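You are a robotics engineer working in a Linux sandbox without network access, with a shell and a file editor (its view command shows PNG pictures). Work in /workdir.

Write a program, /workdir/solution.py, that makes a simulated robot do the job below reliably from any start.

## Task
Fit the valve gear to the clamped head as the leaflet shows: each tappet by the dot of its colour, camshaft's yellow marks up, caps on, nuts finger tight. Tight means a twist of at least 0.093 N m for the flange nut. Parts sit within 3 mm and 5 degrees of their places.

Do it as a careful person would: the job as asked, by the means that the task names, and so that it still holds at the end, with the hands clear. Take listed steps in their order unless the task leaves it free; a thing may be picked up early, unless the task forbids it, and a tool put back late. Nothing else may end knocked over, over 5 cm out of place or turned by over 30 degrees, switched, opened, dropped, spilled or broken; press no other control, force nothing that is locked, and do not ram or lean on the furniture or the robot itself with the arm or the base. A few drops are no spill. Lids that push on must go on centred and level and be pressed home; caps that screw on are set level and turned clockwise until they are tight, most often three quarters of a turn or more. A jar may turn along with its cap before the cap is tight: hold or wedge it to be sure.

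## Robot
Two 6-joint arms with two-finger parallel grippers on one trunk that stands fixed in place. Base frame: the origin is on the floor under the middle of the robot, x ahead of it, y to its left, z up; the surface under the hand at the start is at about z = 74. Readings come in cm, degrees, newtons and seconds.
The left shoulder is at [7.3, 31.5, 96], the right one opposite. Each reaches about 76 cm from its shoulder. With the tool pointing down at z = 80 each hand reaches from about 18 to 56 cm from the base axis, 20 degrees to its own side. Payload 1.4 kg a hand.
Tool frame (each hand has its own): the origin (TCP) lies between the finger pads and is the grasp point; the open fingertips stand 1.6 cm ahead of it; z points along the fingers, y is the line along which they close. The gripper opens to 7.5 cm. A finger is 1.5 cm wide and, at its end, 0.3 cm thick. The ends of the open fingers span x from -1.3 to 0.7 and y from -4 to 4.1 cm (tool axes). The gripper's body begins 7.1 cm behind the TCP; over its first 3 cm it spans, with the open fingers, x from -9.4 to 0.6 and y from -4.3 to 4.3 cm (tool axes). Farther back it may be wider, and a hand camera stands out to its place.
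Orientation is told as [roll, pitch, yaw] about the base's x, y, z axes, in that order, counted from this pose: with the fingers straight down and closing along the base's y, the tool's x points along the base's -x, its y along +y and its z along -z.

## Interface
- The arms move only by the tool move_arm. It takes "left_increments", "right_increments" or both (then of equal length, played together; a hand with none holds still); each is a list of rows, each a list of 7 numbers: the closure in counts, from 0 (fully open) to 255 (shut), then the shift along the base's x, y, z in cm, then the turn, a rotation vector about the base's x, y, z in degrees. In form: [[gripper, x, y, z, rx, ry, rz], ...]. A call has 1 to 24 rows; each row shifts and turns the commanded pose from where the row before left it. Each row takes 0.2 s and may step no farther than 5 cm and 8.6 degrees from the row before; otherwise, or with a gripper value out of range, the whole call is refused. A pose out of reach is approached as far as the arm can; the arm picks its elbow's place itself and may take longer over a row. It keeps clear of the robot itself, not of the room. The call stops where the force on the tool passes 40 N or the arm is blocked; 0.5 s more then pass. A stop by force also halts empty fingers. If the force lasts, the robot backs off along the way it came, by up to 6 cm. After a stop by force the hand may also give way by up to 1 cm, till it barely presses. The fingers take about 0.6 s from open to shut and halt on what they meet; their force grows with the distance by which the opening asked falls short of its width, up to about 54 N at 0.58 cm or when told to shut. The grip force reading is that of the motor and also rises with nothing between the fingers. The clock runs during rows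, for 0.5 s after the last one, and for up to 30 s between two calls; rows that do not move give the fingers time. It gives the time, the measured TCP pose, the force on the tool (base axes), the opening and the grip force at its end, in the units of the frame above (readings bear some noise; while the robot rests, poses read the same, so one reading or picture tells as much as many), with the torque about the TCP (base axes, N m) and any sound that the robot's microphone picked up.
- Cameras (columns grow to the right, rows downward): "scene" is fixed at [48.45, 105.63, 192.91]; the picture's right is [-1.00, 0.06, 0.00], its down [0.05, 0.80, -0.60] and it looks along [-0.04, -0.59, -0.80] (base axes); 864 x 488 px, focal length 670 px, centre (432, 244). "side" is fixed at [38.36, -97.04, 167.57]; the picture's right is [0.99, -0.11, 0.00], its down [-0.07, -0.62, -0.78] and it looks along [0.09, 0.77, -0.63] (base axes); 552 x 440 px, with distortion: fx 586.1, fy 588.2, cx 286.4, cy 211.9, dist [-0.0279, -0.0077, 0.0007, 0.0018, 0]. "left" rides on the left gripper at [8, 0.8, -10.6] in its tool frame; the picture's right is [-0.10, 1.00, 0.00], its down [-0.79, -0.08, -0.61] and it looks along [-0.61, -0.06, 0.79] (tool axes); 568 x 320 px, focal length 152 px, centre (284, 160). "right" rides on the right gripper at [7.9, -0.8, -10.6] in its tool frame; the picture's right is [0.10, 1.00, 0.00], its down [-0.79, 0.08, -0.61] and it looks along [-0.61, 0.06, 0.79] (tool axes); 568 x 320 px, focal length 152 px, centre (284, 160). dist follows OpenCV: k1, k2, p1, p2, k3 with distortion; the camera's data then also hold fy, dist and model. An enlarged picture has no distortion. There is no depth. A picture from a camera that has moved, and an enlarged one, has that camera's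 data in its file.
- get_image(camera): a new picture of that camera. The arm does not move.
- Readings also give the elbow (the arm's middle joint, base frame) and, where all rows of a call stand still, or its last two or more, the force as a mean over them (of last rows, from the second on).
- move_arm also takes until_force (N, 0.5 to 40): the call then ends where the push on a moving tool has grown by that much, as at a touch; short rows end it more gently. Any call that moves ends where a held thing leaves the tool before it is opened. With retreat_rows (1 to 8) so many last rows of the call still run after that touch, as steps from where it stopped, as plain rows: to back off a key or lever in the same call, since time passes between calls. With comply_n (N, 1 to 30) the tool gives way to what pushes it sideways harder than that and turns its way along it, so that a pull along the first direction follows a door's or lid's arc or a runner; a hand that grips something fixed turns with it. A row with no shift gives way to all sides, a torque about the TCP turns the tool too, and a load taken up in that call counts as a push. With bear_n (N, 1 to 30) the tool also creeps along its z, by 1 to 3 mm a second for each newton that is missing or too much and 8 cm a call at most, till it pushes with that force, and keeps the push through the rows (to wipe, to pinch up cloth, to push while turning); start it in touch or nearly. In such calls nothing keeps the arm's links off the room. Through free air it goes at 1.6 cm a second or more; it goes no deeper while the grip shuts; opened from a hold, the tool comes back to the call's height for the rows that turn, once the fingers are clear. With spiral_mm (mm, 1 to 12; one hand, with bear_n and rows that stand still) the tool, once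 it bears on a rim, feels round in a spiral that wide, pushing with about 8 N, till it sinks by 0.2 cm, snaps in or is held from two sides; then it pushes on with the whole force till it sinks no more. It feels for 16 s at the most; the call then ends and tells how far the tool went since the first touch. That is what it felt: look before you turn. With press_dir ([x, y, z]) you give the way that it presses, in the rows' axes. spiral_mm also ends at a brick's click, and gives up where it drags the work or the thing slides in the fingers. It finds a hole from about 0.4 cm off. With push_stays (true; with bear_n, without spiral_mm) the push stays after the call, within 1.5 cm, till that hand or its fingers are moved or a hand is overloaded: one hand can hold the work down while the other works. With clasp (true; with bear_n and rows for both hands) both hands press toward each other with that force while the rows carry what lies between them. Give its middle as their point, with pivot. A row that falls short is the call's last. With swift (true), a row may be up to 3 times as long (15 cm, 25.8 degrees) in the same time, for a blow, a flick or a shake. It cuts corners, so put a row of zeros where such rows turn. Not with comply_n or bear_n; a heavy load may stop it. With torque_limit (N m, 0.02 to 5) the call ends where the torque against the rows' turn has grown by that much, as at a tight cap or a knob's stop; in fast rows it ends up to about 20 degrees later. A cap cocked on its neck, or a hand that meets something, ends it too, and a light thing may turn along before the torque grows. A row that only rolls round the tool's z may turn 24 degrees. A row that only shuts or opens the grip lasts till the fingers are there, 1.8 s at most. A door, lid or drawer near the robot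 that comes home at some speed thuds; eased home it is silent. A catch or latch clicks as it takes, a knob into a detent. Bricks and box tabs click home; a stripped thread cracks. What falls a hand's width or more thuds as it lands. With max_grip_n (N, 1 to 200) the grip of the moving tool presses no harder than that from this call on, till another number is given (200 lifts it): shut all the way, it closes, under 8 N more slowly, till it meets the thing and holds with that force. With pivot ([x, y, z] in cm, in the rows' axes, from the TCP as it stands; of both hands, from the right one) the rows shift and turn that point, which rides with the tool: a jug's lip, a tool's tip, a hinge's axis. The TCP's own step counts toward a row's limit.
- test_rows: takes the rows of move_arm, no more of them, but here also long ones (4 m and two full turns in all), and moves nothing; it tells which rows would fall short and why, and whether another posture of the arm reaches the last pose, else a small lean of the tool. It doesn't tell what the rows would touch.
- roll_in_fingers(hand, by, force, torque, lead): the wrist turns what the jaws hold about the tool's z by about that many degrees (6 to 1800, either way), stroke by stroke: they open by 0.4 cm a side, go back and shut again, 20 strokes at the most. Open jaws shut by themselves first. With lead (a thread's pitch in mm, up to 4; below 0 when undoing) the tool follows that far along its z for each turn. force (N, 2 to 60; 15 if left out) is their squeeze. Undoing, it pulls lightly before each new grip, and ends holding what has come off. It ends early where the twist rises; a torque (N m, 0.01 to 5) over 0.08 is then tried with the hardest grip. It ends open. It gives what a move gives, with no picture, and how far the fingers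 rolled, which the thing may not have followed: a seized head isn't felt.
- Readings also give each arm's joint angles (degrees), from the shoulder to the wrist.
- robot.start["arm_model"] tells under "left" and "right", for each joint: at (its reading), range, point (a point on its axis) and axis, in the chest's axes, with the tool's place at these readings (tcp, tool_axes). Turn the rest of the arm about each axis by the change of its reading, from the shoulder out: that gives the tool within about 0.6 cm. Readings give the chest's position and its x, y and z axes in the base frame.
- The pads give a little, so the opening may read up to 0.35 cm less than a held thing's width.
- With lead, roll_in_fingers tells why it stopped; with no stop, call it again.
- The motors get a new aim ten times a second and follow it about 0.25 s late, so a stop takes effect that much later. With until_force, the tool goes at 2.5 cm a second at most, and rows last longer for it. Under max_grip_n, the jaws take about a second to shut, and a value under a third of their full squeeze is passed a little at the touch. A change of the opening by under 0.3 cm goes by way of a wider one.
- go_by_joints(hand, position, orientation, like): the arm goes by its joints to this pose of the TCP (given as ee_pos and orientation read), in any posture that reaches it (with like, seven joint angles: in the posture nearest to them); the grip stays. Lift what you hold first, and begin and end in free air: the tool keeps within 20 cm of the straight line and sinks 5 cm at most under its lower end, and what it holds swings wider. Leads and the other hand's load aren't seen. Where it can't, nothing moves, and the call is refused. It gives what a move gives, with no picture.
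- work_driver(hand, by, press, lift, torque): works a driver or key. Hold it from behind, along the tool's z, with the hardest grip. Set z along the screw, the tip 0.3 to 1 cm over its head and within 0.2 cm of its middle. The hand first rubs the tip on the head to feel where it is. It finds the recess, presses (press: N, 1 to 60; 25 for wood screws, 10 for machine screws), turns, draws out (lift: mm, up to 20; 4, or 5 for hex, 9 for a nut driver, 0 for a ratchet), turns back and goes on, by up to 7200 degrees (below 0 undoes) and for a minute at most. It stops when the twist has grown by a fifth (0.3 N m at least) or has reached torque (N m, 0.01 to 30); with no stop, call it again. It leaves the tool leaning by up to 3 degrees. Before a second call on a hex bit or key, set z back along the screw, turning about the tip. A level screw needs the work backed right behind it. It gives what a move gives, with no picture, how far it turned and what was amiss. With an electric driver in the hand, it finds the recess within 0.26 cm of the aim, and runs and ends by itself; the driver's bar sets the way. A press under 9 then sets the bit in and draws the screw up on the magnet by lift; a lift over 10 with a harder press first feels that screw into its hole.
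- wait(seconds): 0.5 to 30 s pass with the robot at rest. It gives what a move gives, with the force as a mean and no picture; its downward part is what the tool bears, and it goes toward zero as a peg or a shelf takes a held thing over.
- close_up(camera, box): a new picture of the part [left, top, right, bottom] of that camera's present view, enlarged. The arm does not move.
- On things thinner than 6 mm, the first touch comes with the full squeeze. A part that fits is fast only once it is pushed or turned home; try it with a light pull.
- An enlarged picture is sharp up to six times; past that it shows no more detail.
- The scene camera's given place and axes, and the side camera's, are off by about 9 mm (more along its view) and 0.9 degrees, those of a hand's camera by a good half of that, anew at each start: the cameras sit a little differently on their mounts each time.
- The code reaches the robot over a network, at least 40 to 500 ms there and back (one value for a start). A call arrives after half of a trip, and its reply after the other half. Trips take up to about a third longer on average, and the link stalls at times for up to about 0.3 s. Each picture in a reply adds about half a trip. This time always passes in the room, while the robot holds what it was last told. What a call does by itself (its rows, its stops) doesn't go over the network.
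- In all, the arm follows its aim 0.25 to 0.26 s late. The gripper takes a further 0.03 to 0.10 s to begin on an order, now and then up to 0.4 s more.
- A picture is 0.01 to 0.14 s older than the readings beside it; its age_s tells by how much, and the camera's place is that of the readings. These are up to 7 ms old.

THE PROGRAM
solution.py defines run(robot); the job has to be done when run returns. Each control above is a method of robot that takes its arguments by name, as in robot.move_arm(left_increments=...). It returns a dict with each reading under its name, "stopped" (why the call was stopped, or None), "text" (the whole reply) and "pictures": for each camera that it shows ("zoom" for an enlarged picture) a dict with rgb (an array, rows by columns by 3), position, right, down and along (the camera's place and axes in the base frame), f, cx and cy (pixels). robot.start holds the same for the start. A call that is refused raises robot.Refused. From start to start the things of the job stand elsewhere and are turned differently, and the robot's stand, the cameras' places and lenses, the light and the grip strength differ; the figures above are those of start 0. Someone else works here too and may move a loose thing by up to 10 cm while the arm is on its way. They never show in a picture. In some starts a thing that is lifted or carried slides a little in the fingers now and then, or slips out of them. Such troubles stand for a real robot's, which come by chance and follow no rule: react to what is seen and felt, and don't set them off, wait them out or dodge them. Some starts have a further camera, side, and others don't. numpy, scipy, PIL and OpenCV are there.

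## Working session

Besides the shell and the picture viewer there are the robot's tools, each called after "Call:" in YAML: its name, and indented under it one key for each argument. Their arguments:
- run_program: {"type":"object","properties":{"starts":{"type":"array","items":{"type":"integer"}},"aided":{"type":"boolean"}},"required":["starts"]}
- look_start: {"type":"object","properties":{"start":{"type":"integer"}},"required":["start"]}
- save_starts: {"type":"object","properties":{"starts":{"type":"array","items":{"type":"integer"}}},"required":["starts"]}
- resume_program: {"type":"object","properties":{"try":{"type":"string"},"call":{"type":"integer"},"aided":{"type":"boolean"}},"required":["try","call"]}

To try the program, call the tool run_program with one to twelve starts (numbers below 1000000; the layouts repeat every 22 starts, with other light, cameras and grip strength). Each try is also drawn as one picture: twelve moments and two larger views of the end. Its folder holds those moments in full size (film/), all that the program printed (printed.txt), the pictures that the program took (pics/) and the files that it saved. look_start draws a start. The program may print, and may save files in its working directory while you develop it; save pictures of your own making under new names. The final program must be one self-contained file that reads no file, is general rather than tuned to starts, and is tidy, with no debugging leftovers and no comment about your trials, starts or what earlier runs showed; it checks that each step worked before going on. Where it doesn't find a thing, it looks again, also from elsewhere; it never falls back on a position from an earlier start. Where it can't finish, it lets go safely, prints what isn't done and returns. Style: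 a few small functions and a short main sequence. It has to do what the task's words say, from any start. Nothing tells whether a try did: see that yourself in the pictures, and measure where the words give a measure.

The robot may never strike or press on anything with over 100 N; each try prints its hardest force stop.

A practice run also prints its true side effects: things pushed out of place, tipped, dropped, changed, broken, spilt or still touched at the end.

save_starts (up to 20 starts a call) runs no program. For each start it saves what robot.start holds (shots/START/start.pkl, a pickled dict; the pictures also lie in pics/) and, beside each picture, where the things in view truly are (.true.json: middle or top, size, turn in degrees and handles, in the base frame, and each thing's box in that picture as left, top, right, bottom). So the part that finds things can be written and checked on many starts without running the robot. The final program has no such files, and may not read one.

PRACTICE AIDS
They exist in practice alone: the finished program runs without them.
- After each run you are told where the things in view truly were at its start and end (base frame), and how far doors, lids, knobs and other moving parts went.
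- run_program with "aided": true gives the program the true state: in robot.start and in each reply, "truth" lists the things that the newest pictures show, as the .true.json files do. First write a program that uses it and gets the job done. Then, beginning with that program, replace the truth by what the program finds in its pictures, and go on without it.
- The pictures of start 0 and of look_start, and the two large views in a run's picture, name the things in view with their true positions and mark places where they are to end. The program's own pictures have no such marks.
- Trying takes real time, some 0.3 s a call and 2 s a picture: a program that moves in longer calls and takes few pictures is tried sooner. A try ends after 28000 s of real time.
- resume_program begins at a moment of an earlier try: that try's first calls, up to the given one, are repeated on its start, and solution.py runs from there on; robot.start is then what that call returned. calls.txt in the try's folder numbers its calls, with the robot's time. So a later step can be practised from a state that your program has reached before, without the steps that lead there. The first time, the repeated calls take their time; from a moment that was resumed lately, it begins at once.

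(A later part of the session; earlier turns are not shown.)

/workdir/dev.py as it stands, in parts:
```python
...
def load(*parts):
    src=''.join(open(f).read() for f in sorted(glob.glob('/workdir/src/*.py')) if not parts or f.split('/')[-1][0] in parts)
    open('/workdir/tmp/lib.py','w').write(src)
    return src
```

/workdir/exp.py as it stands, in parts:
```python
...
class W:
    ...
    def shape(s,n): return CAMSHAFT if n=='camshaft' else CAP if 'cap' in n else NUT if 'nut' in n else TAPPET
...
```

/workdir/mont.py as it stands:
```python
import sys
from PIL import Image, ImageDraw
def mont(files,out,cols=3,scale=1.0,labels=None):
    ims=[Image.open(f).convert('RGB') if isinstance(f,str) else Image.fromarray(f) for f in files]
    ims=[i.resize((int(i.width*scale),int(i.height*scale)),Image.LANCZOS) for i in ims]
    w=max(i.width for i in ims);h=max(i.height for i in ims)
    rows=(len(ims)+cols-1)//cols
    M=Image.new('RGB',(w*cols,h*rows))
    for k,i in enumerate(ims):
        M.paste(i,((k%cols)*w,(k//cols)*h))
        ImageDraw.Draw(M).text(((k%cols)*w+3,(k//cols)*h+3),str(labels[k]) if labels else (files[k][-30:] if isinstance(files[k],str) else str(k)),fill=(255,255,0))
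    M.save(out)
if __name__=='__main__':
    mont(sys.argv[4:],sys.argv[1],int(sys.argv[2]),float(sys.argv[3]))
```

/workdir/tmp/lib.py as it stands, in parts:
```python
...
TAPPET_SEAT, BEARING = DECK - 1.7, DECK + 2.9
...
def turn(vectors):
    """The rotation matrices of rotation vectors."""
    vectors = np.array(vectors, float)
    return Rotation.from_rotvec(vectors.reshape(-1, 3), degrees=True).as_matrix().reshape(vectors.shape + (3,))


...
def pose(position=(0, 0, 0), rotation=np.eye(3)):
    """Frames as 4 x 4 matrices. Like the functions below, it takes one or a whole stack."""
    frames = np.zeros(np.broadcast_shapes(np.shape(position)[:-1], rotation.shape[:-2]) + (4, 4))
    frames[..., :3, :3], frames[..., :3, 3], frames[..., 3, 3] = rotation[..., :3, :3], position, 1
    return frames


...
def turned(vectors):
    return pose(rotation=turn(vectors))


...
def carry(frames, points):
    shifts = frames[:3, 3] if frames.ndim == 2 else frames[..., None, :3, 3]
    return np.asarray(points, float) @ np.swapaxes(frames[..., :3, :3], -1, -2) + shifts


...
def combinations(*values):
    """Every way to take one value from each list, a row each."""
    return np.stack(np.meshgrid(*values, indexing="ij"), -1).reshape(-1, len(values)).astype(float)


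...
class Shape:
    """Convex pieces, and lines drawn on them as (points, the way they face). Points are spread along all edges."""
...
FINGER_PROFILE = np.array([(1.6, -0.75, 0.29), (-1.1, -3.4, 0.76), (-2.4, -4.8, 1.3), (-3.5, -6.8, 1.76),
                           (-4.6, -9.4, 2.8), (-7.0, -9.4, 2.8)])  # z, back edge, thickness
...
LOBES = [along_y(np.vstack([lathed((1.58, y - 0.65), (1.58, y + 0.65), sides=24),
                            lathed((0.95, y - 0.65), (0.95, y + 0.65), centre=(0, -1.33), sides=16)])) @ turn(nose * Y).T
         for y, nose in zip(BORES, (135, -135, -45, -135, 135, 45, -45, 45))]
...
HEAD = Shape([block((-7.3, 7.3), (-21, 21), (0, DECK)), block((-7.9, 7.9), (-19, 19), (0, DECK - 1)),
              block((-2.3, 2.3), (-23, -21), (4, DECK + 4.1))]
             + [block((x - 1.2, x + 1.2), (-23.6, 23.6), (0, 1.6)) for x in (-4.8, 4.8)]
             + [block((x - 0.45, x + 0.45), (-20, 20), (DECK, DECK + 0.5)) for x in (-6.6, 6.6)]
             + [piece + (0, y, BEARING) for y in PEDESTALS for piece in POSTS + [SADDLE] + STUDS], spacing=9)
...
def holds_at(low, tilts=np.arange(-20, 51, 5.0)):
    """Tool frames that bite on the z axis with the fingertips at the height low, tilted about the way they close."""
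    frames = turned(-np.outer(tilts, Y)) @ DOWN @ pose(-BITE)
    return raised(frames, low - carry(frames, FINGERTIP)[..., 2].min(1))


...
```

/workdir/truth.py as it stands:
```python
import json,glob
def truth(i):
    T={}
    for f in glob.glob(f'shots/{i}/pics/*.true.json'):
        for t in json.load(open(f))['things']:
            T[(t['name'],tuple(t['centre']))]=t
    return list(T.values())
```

```bash
cd /workdir; grep -v -e '^\^' -e _pickle -e '^$' runs/030_start3/log.txt | cut -c1-160 | awk '($1<150) || ($1>=190 && $1<=250)' | grep -v -e 'bearings deck' | head -70; K=runs/030_start3/keep; python3 mont.py tmp/m.png 3 0.8 $K/0153*.jpg $K/0176*.jpg $K/0361*.jpg $K/0411*.jpg $K/0413*.jpg $K/0460*.jpg
```

```text
53 70s set up [ 44.36 -26.61  74.  ] [17.23  6.91  0.    0.   -0.   -3.45] ['s', 'b', 'b', 's', 's', 'b', 'b', 's']
53 70s SEAT black tappet at x = 0, y = -11.9
80 98s survey [('cam', -16.9, 0.1), ('sil', 10.3, 16.3), ('sil', -21.3, 35.0), ('cap', 3.7, -47.9), ('cap', 9.9, -32.0), ('cap', 19.1, -20.1), ('bla', -0.1, 25.
80 98s  PICK right black tappet [-15.11  33.14  -0.     0.    -0.    71.64] firm lean 10 [59. 49. 83. 39.  3. -9.]
84 107s   measure True [ 0.54 -0.17  0.14  0.   -0.    0.  ] 0.72
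86 109s   measure True [-0.04 -0.02  0.07  0.   -0.    0.  ] 0.78
89 114s   glide  3 [-0.02 -0.04  0.02]
91 117s   picked  2.94
91 117s  FIT 0 [-11.  31.  98.  42.   0.   2.]
94 122s   refit  [-0.    0.01  0.04 -0.16 -0.79  0.  ] 0.80 0.80 open 2.94
98 128s   glide  4 [ 0.01 -0.02  0.02]
100 128s   refit  [ 0.01 -0.   -0.02 -0.09  0.1   0.02] 0.77 0.77 open 2.94
102 132s   glide  2 [-0.02  0.06 -0.07]
104 136s   sunk [ 0.18  0.01  0.65  0.2  -0.65  0.15] F [ 1.6 -0.2  0.6]
104 136s   let go at [  0.18 -11.92   7.05   0.14  -0.66  -9.85] 2.94 [0.03, 0.05, -0.08]
114 151s   glide  4 [-0.01 -0.01  0.06]
118 158s   felt 0.1
120 158s   seen [-0.04 -0.01  0.05 -0.08  0.93 -9.91] 0.81
120 158s   fitted 
120 158s DONE black tappet at x = 0, y = -11.9 real 140 cpu 19
120 158s SEAT black tappet at x = 0, y = -6.7
120 158s  PICK right black tappet [-8.31 24.35 -0.   -0.   -0.   54.56] firm lean 10 [ 55.  48.  90.  46.  -9. -77.]
124 168s   measure True [ 0.34 -0.4   0.18  0.    0.    0.  ] 0.67
126 170s   measure True [-0.04 -0.08  0.01  0.   -0.    0.  ] 0.69
134 182s   glide  8 [-0.01  0.   -0.01]
136 185s   picked  2.98
136 185s  FIT 0 [  8.  33.  99.  51. -10. -78.]
139 190s   refit  [-0.28  0.   -0.05  0.09 -0.11 -0.02] 0.73 0.74 open 2.98
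144 198s   glide  5 [ 0.03 -0.   -0.03]
146 198s   refit  [ 0.04  0.   -0.02 -0.56  1.29 -0.01] 0.69 0.68 open 2.98
148 202s   glide  2 [-0.01  0.02 -0.01]
190 264s  PUT [-20. -37.   0.   0.   0. -80.]
196 277s   glide  5 [ 0.    0.09 -0.05]
198 280s   let go at [-19.96 -36.97  -0.07  -0.12  -0.16 -80.11] 2.98 [0.04, 0.02, 0.02]
201 285s   put 
201 285s  PICK right black tappet [-19.97 -36.93   0.     0.     0.   -80.  ] firm lean 5 [-60.  39. 102.  35.   0.  -7.]
204 289s   measure True [ 0.22 -0.11 -0.07  0.   -0.    0.  ] 0.77
206 291s   measure True [-0.    0.01 -0.    0.   -0.   -0.  ] 0.76
214 303s   glide  8 [-0.05 -0.06  0.07]
216 307s   picked  2.94
216 307s  FIT 0 [-2. 35. 93. 49.  1. -9.]
219 311s   refit  [-0.12  0.02  0.02  0.16 -0.42  0.02] 0.84 0.84 open 2.94
223 318s   glide  4 [ 0.   -0.09 -0.  ]
225 318s   refit  [ 0.    0.   -0.   -0.05  0.24  0.  ] 0.76 0.78 open 2.94
231 327s   glide  6 [ 0.01  0.07 -0.07]
233 331s   sunk [ 0.04  0.18  0.62  0.23  0.1  -0.06] F [-0.1  0.2  0. ]
233 331s   let go at [  0.1   -6.55   7.02   0.25   0.06 -20.06] 2.94 [-0.01, 0.04, -0.01]
243 345s   glide  4 [-0.    0.05  0.02]
247 353s   felt 0.1
249 353s   seen [ -0.04  -0.01   0.02  -0.15   0.7  -20.06] 0.79
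249 353s   fitted 
249 353s DONE black tappet at x = 0, y = -6.7 real 284 cpu 27
249 353s SEAT black tappet at x = 0, y = 6.7
249 353s  PICK right black tappet [ -0.08  25.78   0.    -0.     0.   130.06] firm lean 10 [ 47.  59.  68.  54.  -9. -90.]
```

View /workdir/tmp/m.png

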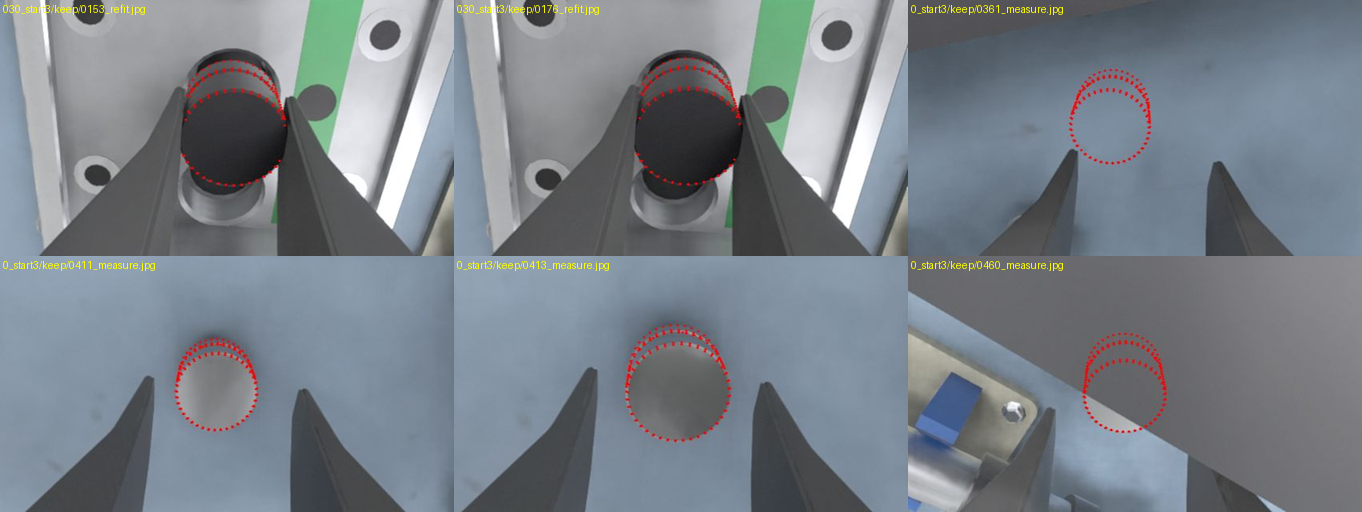

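```bash
cd /workdir; grep -n "spiral\|bear_n" *.py | grep -v solution | cut -c1-200; python3 -c "
import json;d=json.load(open('shots/4/pics/000_scene.true.json'));print(str(d)[:1500])"; cat harness.py | head -80; cat dev.py
```

```text
exp.py:91:        r=s.robot;b=a.tool;t=r.last['time'];a.play(a.still_rows(rows),bear_n=n,press_dir=[0,0,-1],**kw);print('  bear',n,kw,(a.tool-b)[:3,3],a.force,round(r.last['time']-t,1),a.stopped,said(
{'time_s': 0.0, 'things': [{'name': 'camshaft', 'centre': [28.3, 9.1, 76.0], 'size': [45.2, 4.2, 4.2], 'yaw': -96.0, 'tilt': 91, 'foot_top_z': [73.7, 78.2], 'box': [332, 152, 453, 269]}, {'name': 'silver tappet', 'centre': [33.1, 36.5, 75.3], 'size': [3.1, 3.1, 2.6], 'yaw': -20.0, 'tilt': 0, 'foot_top_z': [74.0, 76.6], 'box': [458, 145, 469, 159]}, {'name': 'black tappet', 'centre': [43.4, 50.7, 75.3], 'size': [3.1, 3.1, 2.6], 'yaw': 46.0, 'tilt': 0, 'foot_top_z': [74.0, 76.6], 'box': [513, 128, 525, 142]}, {'name': 'black tappet', 'centre': [52.2, 35.0, 75.3], 'size': [3.1, 3.1, 2.6], 'yaw': -90.0, 'tilt': 0, 'foot_top_z': [74.0, 76.6], 'box': [516, 175, 529, 188]}, {'name': 'silver tappet', 'centre': [50.4, 48.7, 75.3], 'size': [3.1, 3.1, 2.6], 'yaw': -114.0, 'tilt': 0, 'foot_top_z': [74.0, 76.6], 'box': [532, 142, 544, 156]}, {'name': 'silver tappet', 'centre': [52.2, 41.4, 75.3], 'size': [3.1, 3.1, 2.6], 'yaw': -90.0, 'tilt': 0, 'foot_top_z': [74.0, 76.6], 'box': [526, 160, 539, 174]}, {'name': 'black tappet', 'centre': [45.6, 38.2, 75.3], 'size': [3.1, 3.1, 2.6], 'yaw': 117.0, 'tilt': 0, 'foot_top_z': [74.0, 76.6], 'box': [500, 158, 512, 172]}, {'name': 'black tappet', 'centre': [57.6, 42.7, 75.3], 'size': [3.1, 3.1, 2.6], 'yaw': -67.0, 'tilt': 0, 'foot_top_z': [74.0, 76.6], 'box': [546, 165, 559, 179]}, {'name': 'silver tappet', 'centre':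 [63.2, 35.4, 75.3], 'size': [3.1, 3.1, 2.6], 'yaw': 170.0, 'tilt': 0, 'foot_top_z': [74.0, 76.6], 'box': [554, 190, 567, 205]}, {'nam
"""Development only: counts calls, saves checkpoints and views."""
import pickle,glob,os,time,numpy as np
np.set_printoptions(precision=2,suppress=True,linewidth=220)
class Proxy:
    def __init__(s,robot): s._r=robot;s.n=0;s.start=robot.start;s.Refused=robot.Refused;s.last=robot.start
    def __getattr__(s,k):
        if k.startswith('_'): raise AttributeError(k)
        f=getattr(s._r,k)
        def g(**kw):
            s.n+=1;r=f(**kw)
            if 'time' in r: s.last=r
            return r
        return g
    def __getstate__(s): return {'n':s.n}
def checkpoint(robot,name,state):
    pickle.dump((robot.n,robot.last['time'],state),open(f'ck_{name}.pkl','wb'));print(f'== checkpoint {name}: call {robot.n}, t={robot.last["time"]}')
def restore(robot,path):
    n,t,state=pickle.load(open(path,'rb'));robot.n=n;print('restored',path,n,t,robot.start['time']);return state
def keep(name,obj):
    os.makedirs('keep',exist_ok=True);pickle.dump(obj,open(f'keep/{name}.pkl','wb'))
import glob
def load(*parts):
    src=''.join(open(f).read() for f in sorted(glob.glob('/workdir/src/*.py')) if not parts or f.split('/')[-1][0] in parts)
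    open('/workdir/tmp/lib.py','w').write(src)
    return src
```

```bash
cd /workdir; cat plan_test.py layouts.py pt.sh; sed -n 1,60p t9.py
```

```text
"""Development: plans whole jobs on the true layouts, with routes, without a robot."""
from layouts import *
import tmp.lib as lib,time,sys
KN={'black tappet':BLACK,'silver tappet':SILVER,'camshaft':SHAFT,'camshaft cap':CAPS,'flange nut':NUTS}
def seats():
    dots=[SILVER,BLACK,BLACK,SILVER]*2
    S=[Seat(k,(0,y,6.4)) for k in(BLACK,SILVER) for y,d in zip(BORES,dots) if d is k]+[Seat(SHAFT,(0,0,BEARING))]
    return S+[Seat(CAPS,(0,y,BEARING)) for y in(0,19.5,-19.5)]+[Seat(NUTS,(x,y,13)) for y in(0,19.5,-19.5) for x in(2.7,-2.7)]
def jump(b,a,T,out):
    P=hand_points(round(a.opening,1))
    if a.part: P=np.vstack([P,carry(a.held,a.part.kind.shape.points[::7])])
    r=route_to(a,T,P,b.obstacles(a.part))
    if r is None: out.append('NOROUTE')
    a.joints=a.joints_at(T)
for i in map(int,sys.argv[1:]):
    r,H,L,P=layout(i);b=Bench(r);b.head=H;b.leaflet=L
    for a in b.arms: a.stand=pose(-H)@a.stand;a.joints=a.joints_at(pose(-H)@PARKED[a.side])
    b.parts=[Part(KN[n],F) for n,F in P]
    if i==4: b.parts[[p.kind for p in b.parts].index(SHAFT)].frame@=turned(180*Y)
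    t0=time.process_time();out=[]
    for s in seats():
        if not b.loose(s.kind):
            if s.kind is not NUTS: out.append('none');continue
            b.parts.append(Part(NUTS,pose([-8,-33,0])))
        out.append('|'+s.kind.name[:3])
        for hop in range(5):
            e=Errand(b,s,0)
            try: a,p,rel,firm=e.first_grip()
            except Mishap: out.append('FAIL'+str([q.frame[:2,3].round() for q in b.loose(s.kind)]));b.parts.remove(b.loose(s.kind)[0]);break
            a.opening=s.kind.span;jump(b,a,backed(p.frame@rel,3.8),out);a.joints=a.joints_at(p.frame@rel)
            a.part,a.held,a.opening=p,inv(rel),s.kind.width
            w=e.way_to_seat(a) if firm else None
            out.append(a.side[0].upper()+('' if firm else '~%d/%.2f'%(90-angle_between((p.frame@rel)[:3,1],Z),room_around(carry(p.frame@rel,hand_points(s.kind.span)),b.obstacles()))))
            if w:
                jump(b,a,raised(w[1],s.kind.mouth+3)@rel,out);p.frame=s.frame;p.fitted=True;a.part=None
                if w[0]: out.append(str(w[0]))
                break
            try: F=e.best_stopover(a)
            except Mishap: out.append('NOSPOT');a.part=None;b.parts.remove(p);break
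            jump(b,a,raised(F,3)@rel,out);p.frame=F;a.part=None;out.append('(%d,%d,%d)'%tuple(F[:3,3].round())+(str(turn_of(F).round()) if s.kind is SHAFT else ''))
    print(i,H[:2],' '.join(out),'%.0fs'%(time.process_time()-t0),flush=True)
"""Development: the true layouts as world frames."""
from tmp.lib import *
from truth import truth
import pickle,os
np.set_printoptions(precision=2,suppress=True,linewidth=220)
I=np.eye(4)
HEADS={4:(53.5,5),14:(48.5,5),16:(48.5,10)}
class R: pass
def layout(i):
    T=truth(i);c=[t for t in T if t['name']=='camshaft'][0]
    H=np.array([*HEADS.get(i%22,(c['centre'][0]+17,c['centre'][1]+.7)),74.])
    r=R();r.start=pickle.load(open(f'/workdir/shots/{i}/start.pkl','rb'))
    f=f'/workdir/tmp/leaf{i}.pkl'
    if not os.path.exists(f):
        V=[View(r.start['pictures'][k]) for k in r.start['pictures'] if k in('scene','side')]
        for v in V: v.frame=pose(-H)@v.frame;place_view(v,4);v.screens=[(HEAD,I)]
        pickle.dump(find_leaflet(V[:1])[0],open(f,'wb'))
    P=[]
    for t in T:
        n=t['name'];p=np.array(t['centre'])-H
        if n=='camshaft': F=pose(p,turn(Z*(t['yaw']+90))@turn(Y*t['tilt']))@pose(.7*Y)
        else: F=pose(p*[1,1,0],turn(Z*(t['yaw']+90*('cap' in n))))
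        P.append((n,F))
    return r,H,pickle.load(open(f,'rb')),P
python3 -c "import dev;dev.load()"
(python3 plan_test.py 0 1 2 3 4 5 6 7 8 9 10 > tmp/p1.txt & python3 plan_test.py 11 12 13 14 15 16 17 18 19 20 21 > tmp/p2.txt; wait); cat tmp/p1.txt tmp/p2.txt | sed 's/|bla/|b/g;s/|sil/|s/g;s/|nut/|n/g;s/|cap/|c/g;s/array//g'
from exp import *
log=pickle.load(open('runs/024_start1/log.pkl','rb'))
def jac(q):
    fr=links(q);tcp=fr[-1][:3,3]
    ax=np.array([f[:3,:3]@x for f,x in zip(fr,JOINT_AXES)])
    return np.c_[np.cross(ax,tcp-np.array([f[:3,3] for f in fr[:6]]))/100,ax]
D=np.array([l['aim']-l['q'] for l in log]);TAU=np.array([jac(l['q'])@np.r_[l['F'],l['T']] for l in log]);tag=np.array([l['tag'] for l in log]);LV=np.array([levers(l['q']) for l in log])
print([l['stop'] for l in log if l['stop']])
for j in range(6):
    g=tag=='grip'
    p=np.polyfit(TAU[g,j],D[g,j],1);print('joint',j,'grip: deg/Nm',p,'res',np.std(D[g,j]-np.polyval(p,TAU[g,j])).round(3),'tau range',TAU[g,j].min().round(2),TAU[g,j].max().round(2))
    f=~g;A=np.c_[TAU[f,j],LV[f,j],np.ones(f.sum())];c=np.linalg.lstsq(A,D[f,j],rcond=None)[0];print('    free',np.round(c,4).tolist(),'res',np.std(D[f,j]-A@c).round(3),'std D',D[f,j].std().round(3),'tau pct',np.percentile(TAU[f,j],[0,10,50,90,100]))
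for l,d,t in list(zip(log,D,TAU))[:22]: print(l['tag'],d,t)
print('----')
g=tag=='grip'
A=np.c_[TAU[g],np.ones(g.sum())];c=np.linalg.lstsq(A,D[g],rcond=None)[0];print(c.T,(D[g]-A@c).std(0),D[g].std(0))
for l,d,t in list(zip(log,D,TAU))[-12:]: print(l['tag'],l['q'],d,t,l['F'],l['mF'],l['T'])
```

```bash
cd /workdir; cat exp.py | cut -c1-260; python3 - <<'E'
from truth import truth
for i in list(range(22))+[26,36,38]:
    c=[t for t in truth(i) if t['name']=='camshaft'][0];print(i,c['centre'],c['yaw'],c['tilt'],end=' | ')
E
```

```text
from tmp.lib import *
from harness import *
import json
I=np.eye(4)
def slim(v):
    import copy
    u=copy.copy(v);u.rgb=v.rgb.astype(np.uint8);u.shades=None;u.screens=None;return u
def said(r): return [l for l in r['text'].split('\n') if ':' not in l[:22] and 'joints allow' not in l or 'sound' in l]
class W:
    def __init__(s,robot,st):
        s.robot=robot
        V=[View(p) for p in robot.start['pictures'].values()]
        s.H=find_head(V);print('head',s.H)
        s.arms={k:Arm(robot,k,s.H) for k in('left','right')}
        s.fixed=[(HEAD,I),(REST,pose(-17*X)),(TRUNK,pose(-s.H))];s.parts=[];s.k=0
        for k,a in s.arms.items():
            a.move(pose(a.tool[:3,3]*[1,1,0]+27*Z,a.tool),pace=4);s.park(a,True)
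        for k,a in s.arms.items():
            print('fingers',k,a.find_fingers());a.set_opening(7.5)
        views=[]
        for k,a in s.arms.items():
            sg=1 if k=='left' else -1
            d=6
            for x,y,z,psi,th in ((-6,8,24,0,20),(-8,14,22,-30,25),(-6,14,20,20,20),(-12,0,22,-10,15),(-4,20,19,-60,25)):
                T=pose([x,y*sg,z],turn(Z*psi*sg)@turn(-Y*th))@DOWN
                if joint_margin(a.joints_at(T))<0: print('skip');continue
                a.move(T,pace=4);b=a.tool;v=a.sight_deck([(HEAD,I)],d)
                print(k,v is not None,step_of(inv(b)@a.tool))
                if v is not None:d=max(d/2.5,.6)
                if len(views)<1+(sg<0):views.append(a.look([[18,-30,0],[18,30,0],[35,0,30]],[(HEAD,I)]))
            s.park(a,True)
        F,m=find_leaflet(views);print('leaflet',step_of(F),m);s.fixed.append((LEAFLET,F))
        T={}
        for f in glob.glob(f'/workdir/shots/{st}/pics/*.true.json'):
            for t in json.load(open(f))['things']: T[(t['name'],tuple(t['centre']))]=t
        cs=[e for e in T.values() if e['name']=='camshaft'][0]['centre'];s.Ht=H=np.array([cs[0]+17,cs[1]+.7,74])
        for t in T.values():
            p=(t['centre']-H)*[1,1,0];n=t['name']
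            s.parts.append([n,pose([-17,0,3.95]) if n=='camshaft' else pose(p,turn(Z*(t['yaw']+90*('cap' in n))))])
    def attach(s,robot):
        s.robot=robot
        for a in s.arms.values(): a.robot=robot;a.note(robot.wait(seconds=.5));a.load=getattr(a,'load',0.);a.aim=getattr(a,'aim',a.joints+a.lead)
    def shape(s,n): return CAMSHAFT if n=='camshaft' else CAP if 'cap' in n else NUT if 'nut' in n else TAPPET
    def obstacles(s,but=None): return s.fixed+[(s.shape(p[0]),p[1]) for p in s.parts if p is not but]
    def screens(s,but=None): return [(HEAD,I)]+[(s.shape(p[0]),p[1]) for p in s.parts if p is not but]
    def park(s,a,direct=False):
        T=pose(np.array([24,52 if a.side=='left' else -52,100])-s.H)@DOWN
        a.move(T,pace=4) if direct else s.travel(a,T)
    def travel(s,a,T,part=None,held=None):
        P=hand_points(round(a.opening,1))
        if held is not None: P=np.vstack([P,carry(held,s.shape(part[0]).points[::7])])
        t=time.process_time();legs=route_to(a,T,P,s.obstacles(part if held is not None else None))
        print('  route',len(legs),round(time.process_time()-t,2))
        ok=a.follow(legs,4,rest=3)
        if not ok: print('  STOP',a.stopped)
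    def save(s,tag,v,**kw):
        s.k+=1;keep(f'{s.k:03d}_{tag}',dict(view=slim(v),**kw))
    def around(s,n,F,m=1.):
        sh=s.shape(n);P=sh.points;return carry(F,combinations(*np.c_[P.min(0)-m,P.max(0)+m]))
    def measure(s,a,part,slack,reach=0,tag='m',yaw=0):
        n,F=part;v=a.look(s.around(n,F,.8+reach),s.screens(part))
        steps=combinations(spread(reach,.12),spread(reach,.12),[0],[0],[0],spread(yaw,10) if yaw else [0]) if reach else None
        G,m=fit_shape([(v,s.shape(n))],F,slack,steps=steps);print('  measure',n,step_of(inv(F)@G),round(m,2));part[1]=G
        s.save(tag,v,name=n,frame=G,tool=a.tool,opening=a.opening);return m
    def in_hand(s,a,part,held,slack,tag='h'):
        n=part[0];F=a.tool@held;v=a.look(s.around(n,F,.8),s.screens(part));F=a.tool@held
        G,m=fit_shape([(v,s.shape(n))],F,slack,pivot=a.tool@pose(BITE),cell=.1)
        h=inv(a.tool)@G;print('  in hand',step_of(pose(-BITE)@h@inv(held)@pose(BITE)),round(m,2),'open',a.opening)
        s.save(tag,v,name=n,frame=G,tool=a.tool,opening=a.opening);return h
    def plan(s,part,goal,low,width,yaws,gyaws,rise,arms=('left','right'),tilts=TILTS,holds=None):
        best=(np.inf,);holds=holds_at(low,tilts) if holds is None else holds
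        for k in arms:
            a=s.arms[k]
            A=(part[1]@turned(np.outer(yaws,Z)))[:,None]@holds;B=(goal@turned(np.outer(gyaws,Z)))[:,None]@holds
            ca=strain(a,A,width+1.6,3.5,s.obstacles(),part[1][:3,3]+.5*Z);cb=strain(a,B,width+.6,rise,s.obstacles(part),goal[:3,3]+(low+.8)*Z)
            j=(ca.min(0)+cb.min(0)).argmin();c=ca[:,j].min()+cb[:,j].min()
            if c<best[0]: best=(c,a,A[ca[:,j].argmin(),j],B[cb[:,j].argmin(),j],yaws[ca[:,j].argmin()],gyaws[cb[:,j].argmin()],j)
        print(' plan',part[0],best[0],*((best[1].side,)+best[4:] if len(best)>1 else ()));return best
    def pick(s,a,part,A,width,**how):
        rel=inv(part[1])@A
        a.set_opening(width+1.6);s.travel(a,pose(3.5*Z)@A);b=a.tool;print('  deck',a.sight_deck(s.screens()) is not None,step_of(inv(b)@a.tool))
        r='tappet' not in part[0]
        s.measure(a,part,[.5,.5,.1,0,0,5*r],.7,'hover',30*('nut' in part[0]))
        A=part[1]@rel;a.move(pose(1.8*Z)@A);s.measure(a,part,[.1,.1,.05,0,0,2*r],0,'near')
        A=part[1]@rel;n=s.robot.n;a.glide(A,.12);print('  at grasp',s.robot.n-n,step_of(inv(A)@a.tool))
        held=inv(a.tool)@part[1];a.set_opening(0,**how);print('  closed',a.opening,a.force,step_of(inv(A)@a.tool))
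        held[1,3]-=(carry(held,carry(inv(part[1]),carry(A,BITE))))[1]
        return s.in_hand(a,part,held,[.1,.03,.1,1,2,1],'grasp')

    def bear(s,a,n,rows=6,**kw):
        r=s.robot;b=a.tool;t=r.last['time'];a.play(a.still_rows(rows),bear_n=n,press_dir=[0,0,-1],**kw);print('  bear',n,kw,(a.tool-b)[:3,3],a.force,round(r.last['time']-t,1),a.stopped,said(r.last))
0 [36.5, 14.3, 77.9] -90.0 0 | 1 [26.5, -0.7, 77.9] -90.0 0 | 2 [21.5, -0.7, 77.9] -90.0 0 | 3 [26.5, -25.7, 77.9] -90.0 0 | 4 [28.3, 9.1, 76.0] -96.0 91 | 5 [26.5, 4.3, 77.9] -90.0 0 | 6 [36.5, -0.7, 77.9] -90.0 0 | 7 [36.5, 4.3, 77.9] -90.0 0 | 8 [31.5, -0.7, 77.9] -90.0 0 | 9 [26.5, -0.7, 77.9] -90.0 0 | 10 [41.5, -0.7, 77.9] -90.0 0 | 11 [31.5, -20.7, 77.9] -90.0 0 | 12 [31.5, -0.7, 77.9] -90.0 0 | 13 [31.5, 9.3, 77.9] -90.0 0 | 14 [26.1, 4.7, 76.0] 89.0 1 | 15 [36.5, 4.3, 77.9] -90.0 0 | 16 [25.4, 2.2, 76.0] -96.0 1 | 17 [26.5, 9.3, 77.9] -90.0 0 | 18 [31.5, -20.7, 77.9] -90.0 0 | 19 [31.5, 19.3, 77.9] -90.0 0 | 20 [26.5, 4.3, 77.9] -90.0 0 | 21 [36.5, 14.3, 77.9] -90.0 0 | 26 [28.3, 9.1, 76.0] -96.0 91 | 36 [26.1, 4.7, 76.0] 89.0 1 | 38 [25.4, 2.2, 76.0] -96.0 1 | 
```

```bash
cd /workdir; cat > tmp/dbg.py <<'E'
import sys;sys.path.insert(0,'/workdir')
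from tmp.lib import *
np.set_printoptions(precision=2,suppress=True,linewidth=220)
L=Shape(LOBES,spacing=9)
def room_true(P,shape):
    r=np.full(len(P),9.)
    for c,pl in shape.pieces: r=np.minimum(r,(P@pl[:,:3].T+pl[:,3]).max(1))
    return r.min()
fine=[]
for z in np.arange(1.6,-4,-.1):
    back,th=(np.interp(-z,-FINGER_PROFILE[:,0],FINGER_PROFILE[:,i]) for i in(1,2))
    fine.append((z,back,th))
def hp(o): return np.vstack([combinations(np.linspace(b,.6,25),np.array([-t,0,0,t])+np.array([-1,-1,1,1])*o/2,[z]) for z,b,t in fine])
for y in(-.3,0,.3,.6):
  for end in(-90,90):
    row=[]
    for tilt in(0,10,20,30,40):
        h=pose(y*Y,turn(end*Z))@holds_at(-.65,[tilt])[0]
        worst=min(room_true(carry(turned(r*Y)@h,hp(2.38)),L) for r in range(0,360,15))
        row.append('%5.2f/%5.2f/%5.2f'%(room_true(carry(h,hp(2.38)),L),worst,room_true(carry(pose((0,0,BEARING+.85))@h,hp(2.7)),HEAD)))
    print(y,end,*row)
E
python3 tmp/dbg.py
```

```text
-0.3 -90 -0.23/-0.63/ 0.19 -0.04/-0.36/ 0.20  0.20/-0.08/ 0.20  0.40/ 0.23/ 0.20  0.33/-0.02/ 0.20
-0.3 90  0.00/-0.39/ 0.17  0.28/-0.05/ 0.20  0.41/ 0.18/ 0.20  0.21/-0.07/ 0.20  0.04/-0.30/ 0.20
0 -90 -0.12/-0.55/ 0.18  0.10/-0.22/ 0.20  0.38/ 0.12/ 0.20  0.39/ 0.09/ 0.20  0.19/-0.17/ 0.20
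0 90 -0.12/-0.55/ 0.18  0.10/-0.22/ 0.20  0.38/ 0.12/ 0.20  0.39/ 0.09/ 0.20  0.19/-0.17/ 0.20
0.3 -90  0.00/-0.39/ 0.17  0.28/-0.05/ 0.20  0.41/ 0.18/ 0.20  0.21/-0.07/ 0.20  0.04/-0.30/ 0.20
0.3 90 -0.23/-0.63/ 0.19 -0.04/-0.36/ 0.20  0.20/-0.08/ 0.20  0.40/ 0.23/ 0.20  0.33/-0.02/ 0.20
0.6 -90  0.13/-0.26/ 0.18  0.38/ 0.14/ 0.22  0.19/-0.03/ 0.20  0.04/-0.26/ 0.20 -0.09/-0.47/ 0.20
0.6 90 -0.31/-0.65/ 0.19 -0.19/-0.50/ 0.19  0.01/-0.27/ 0.19  0.17/-0.00/ 0.20  0.37/ 0.12/ 0.20
```

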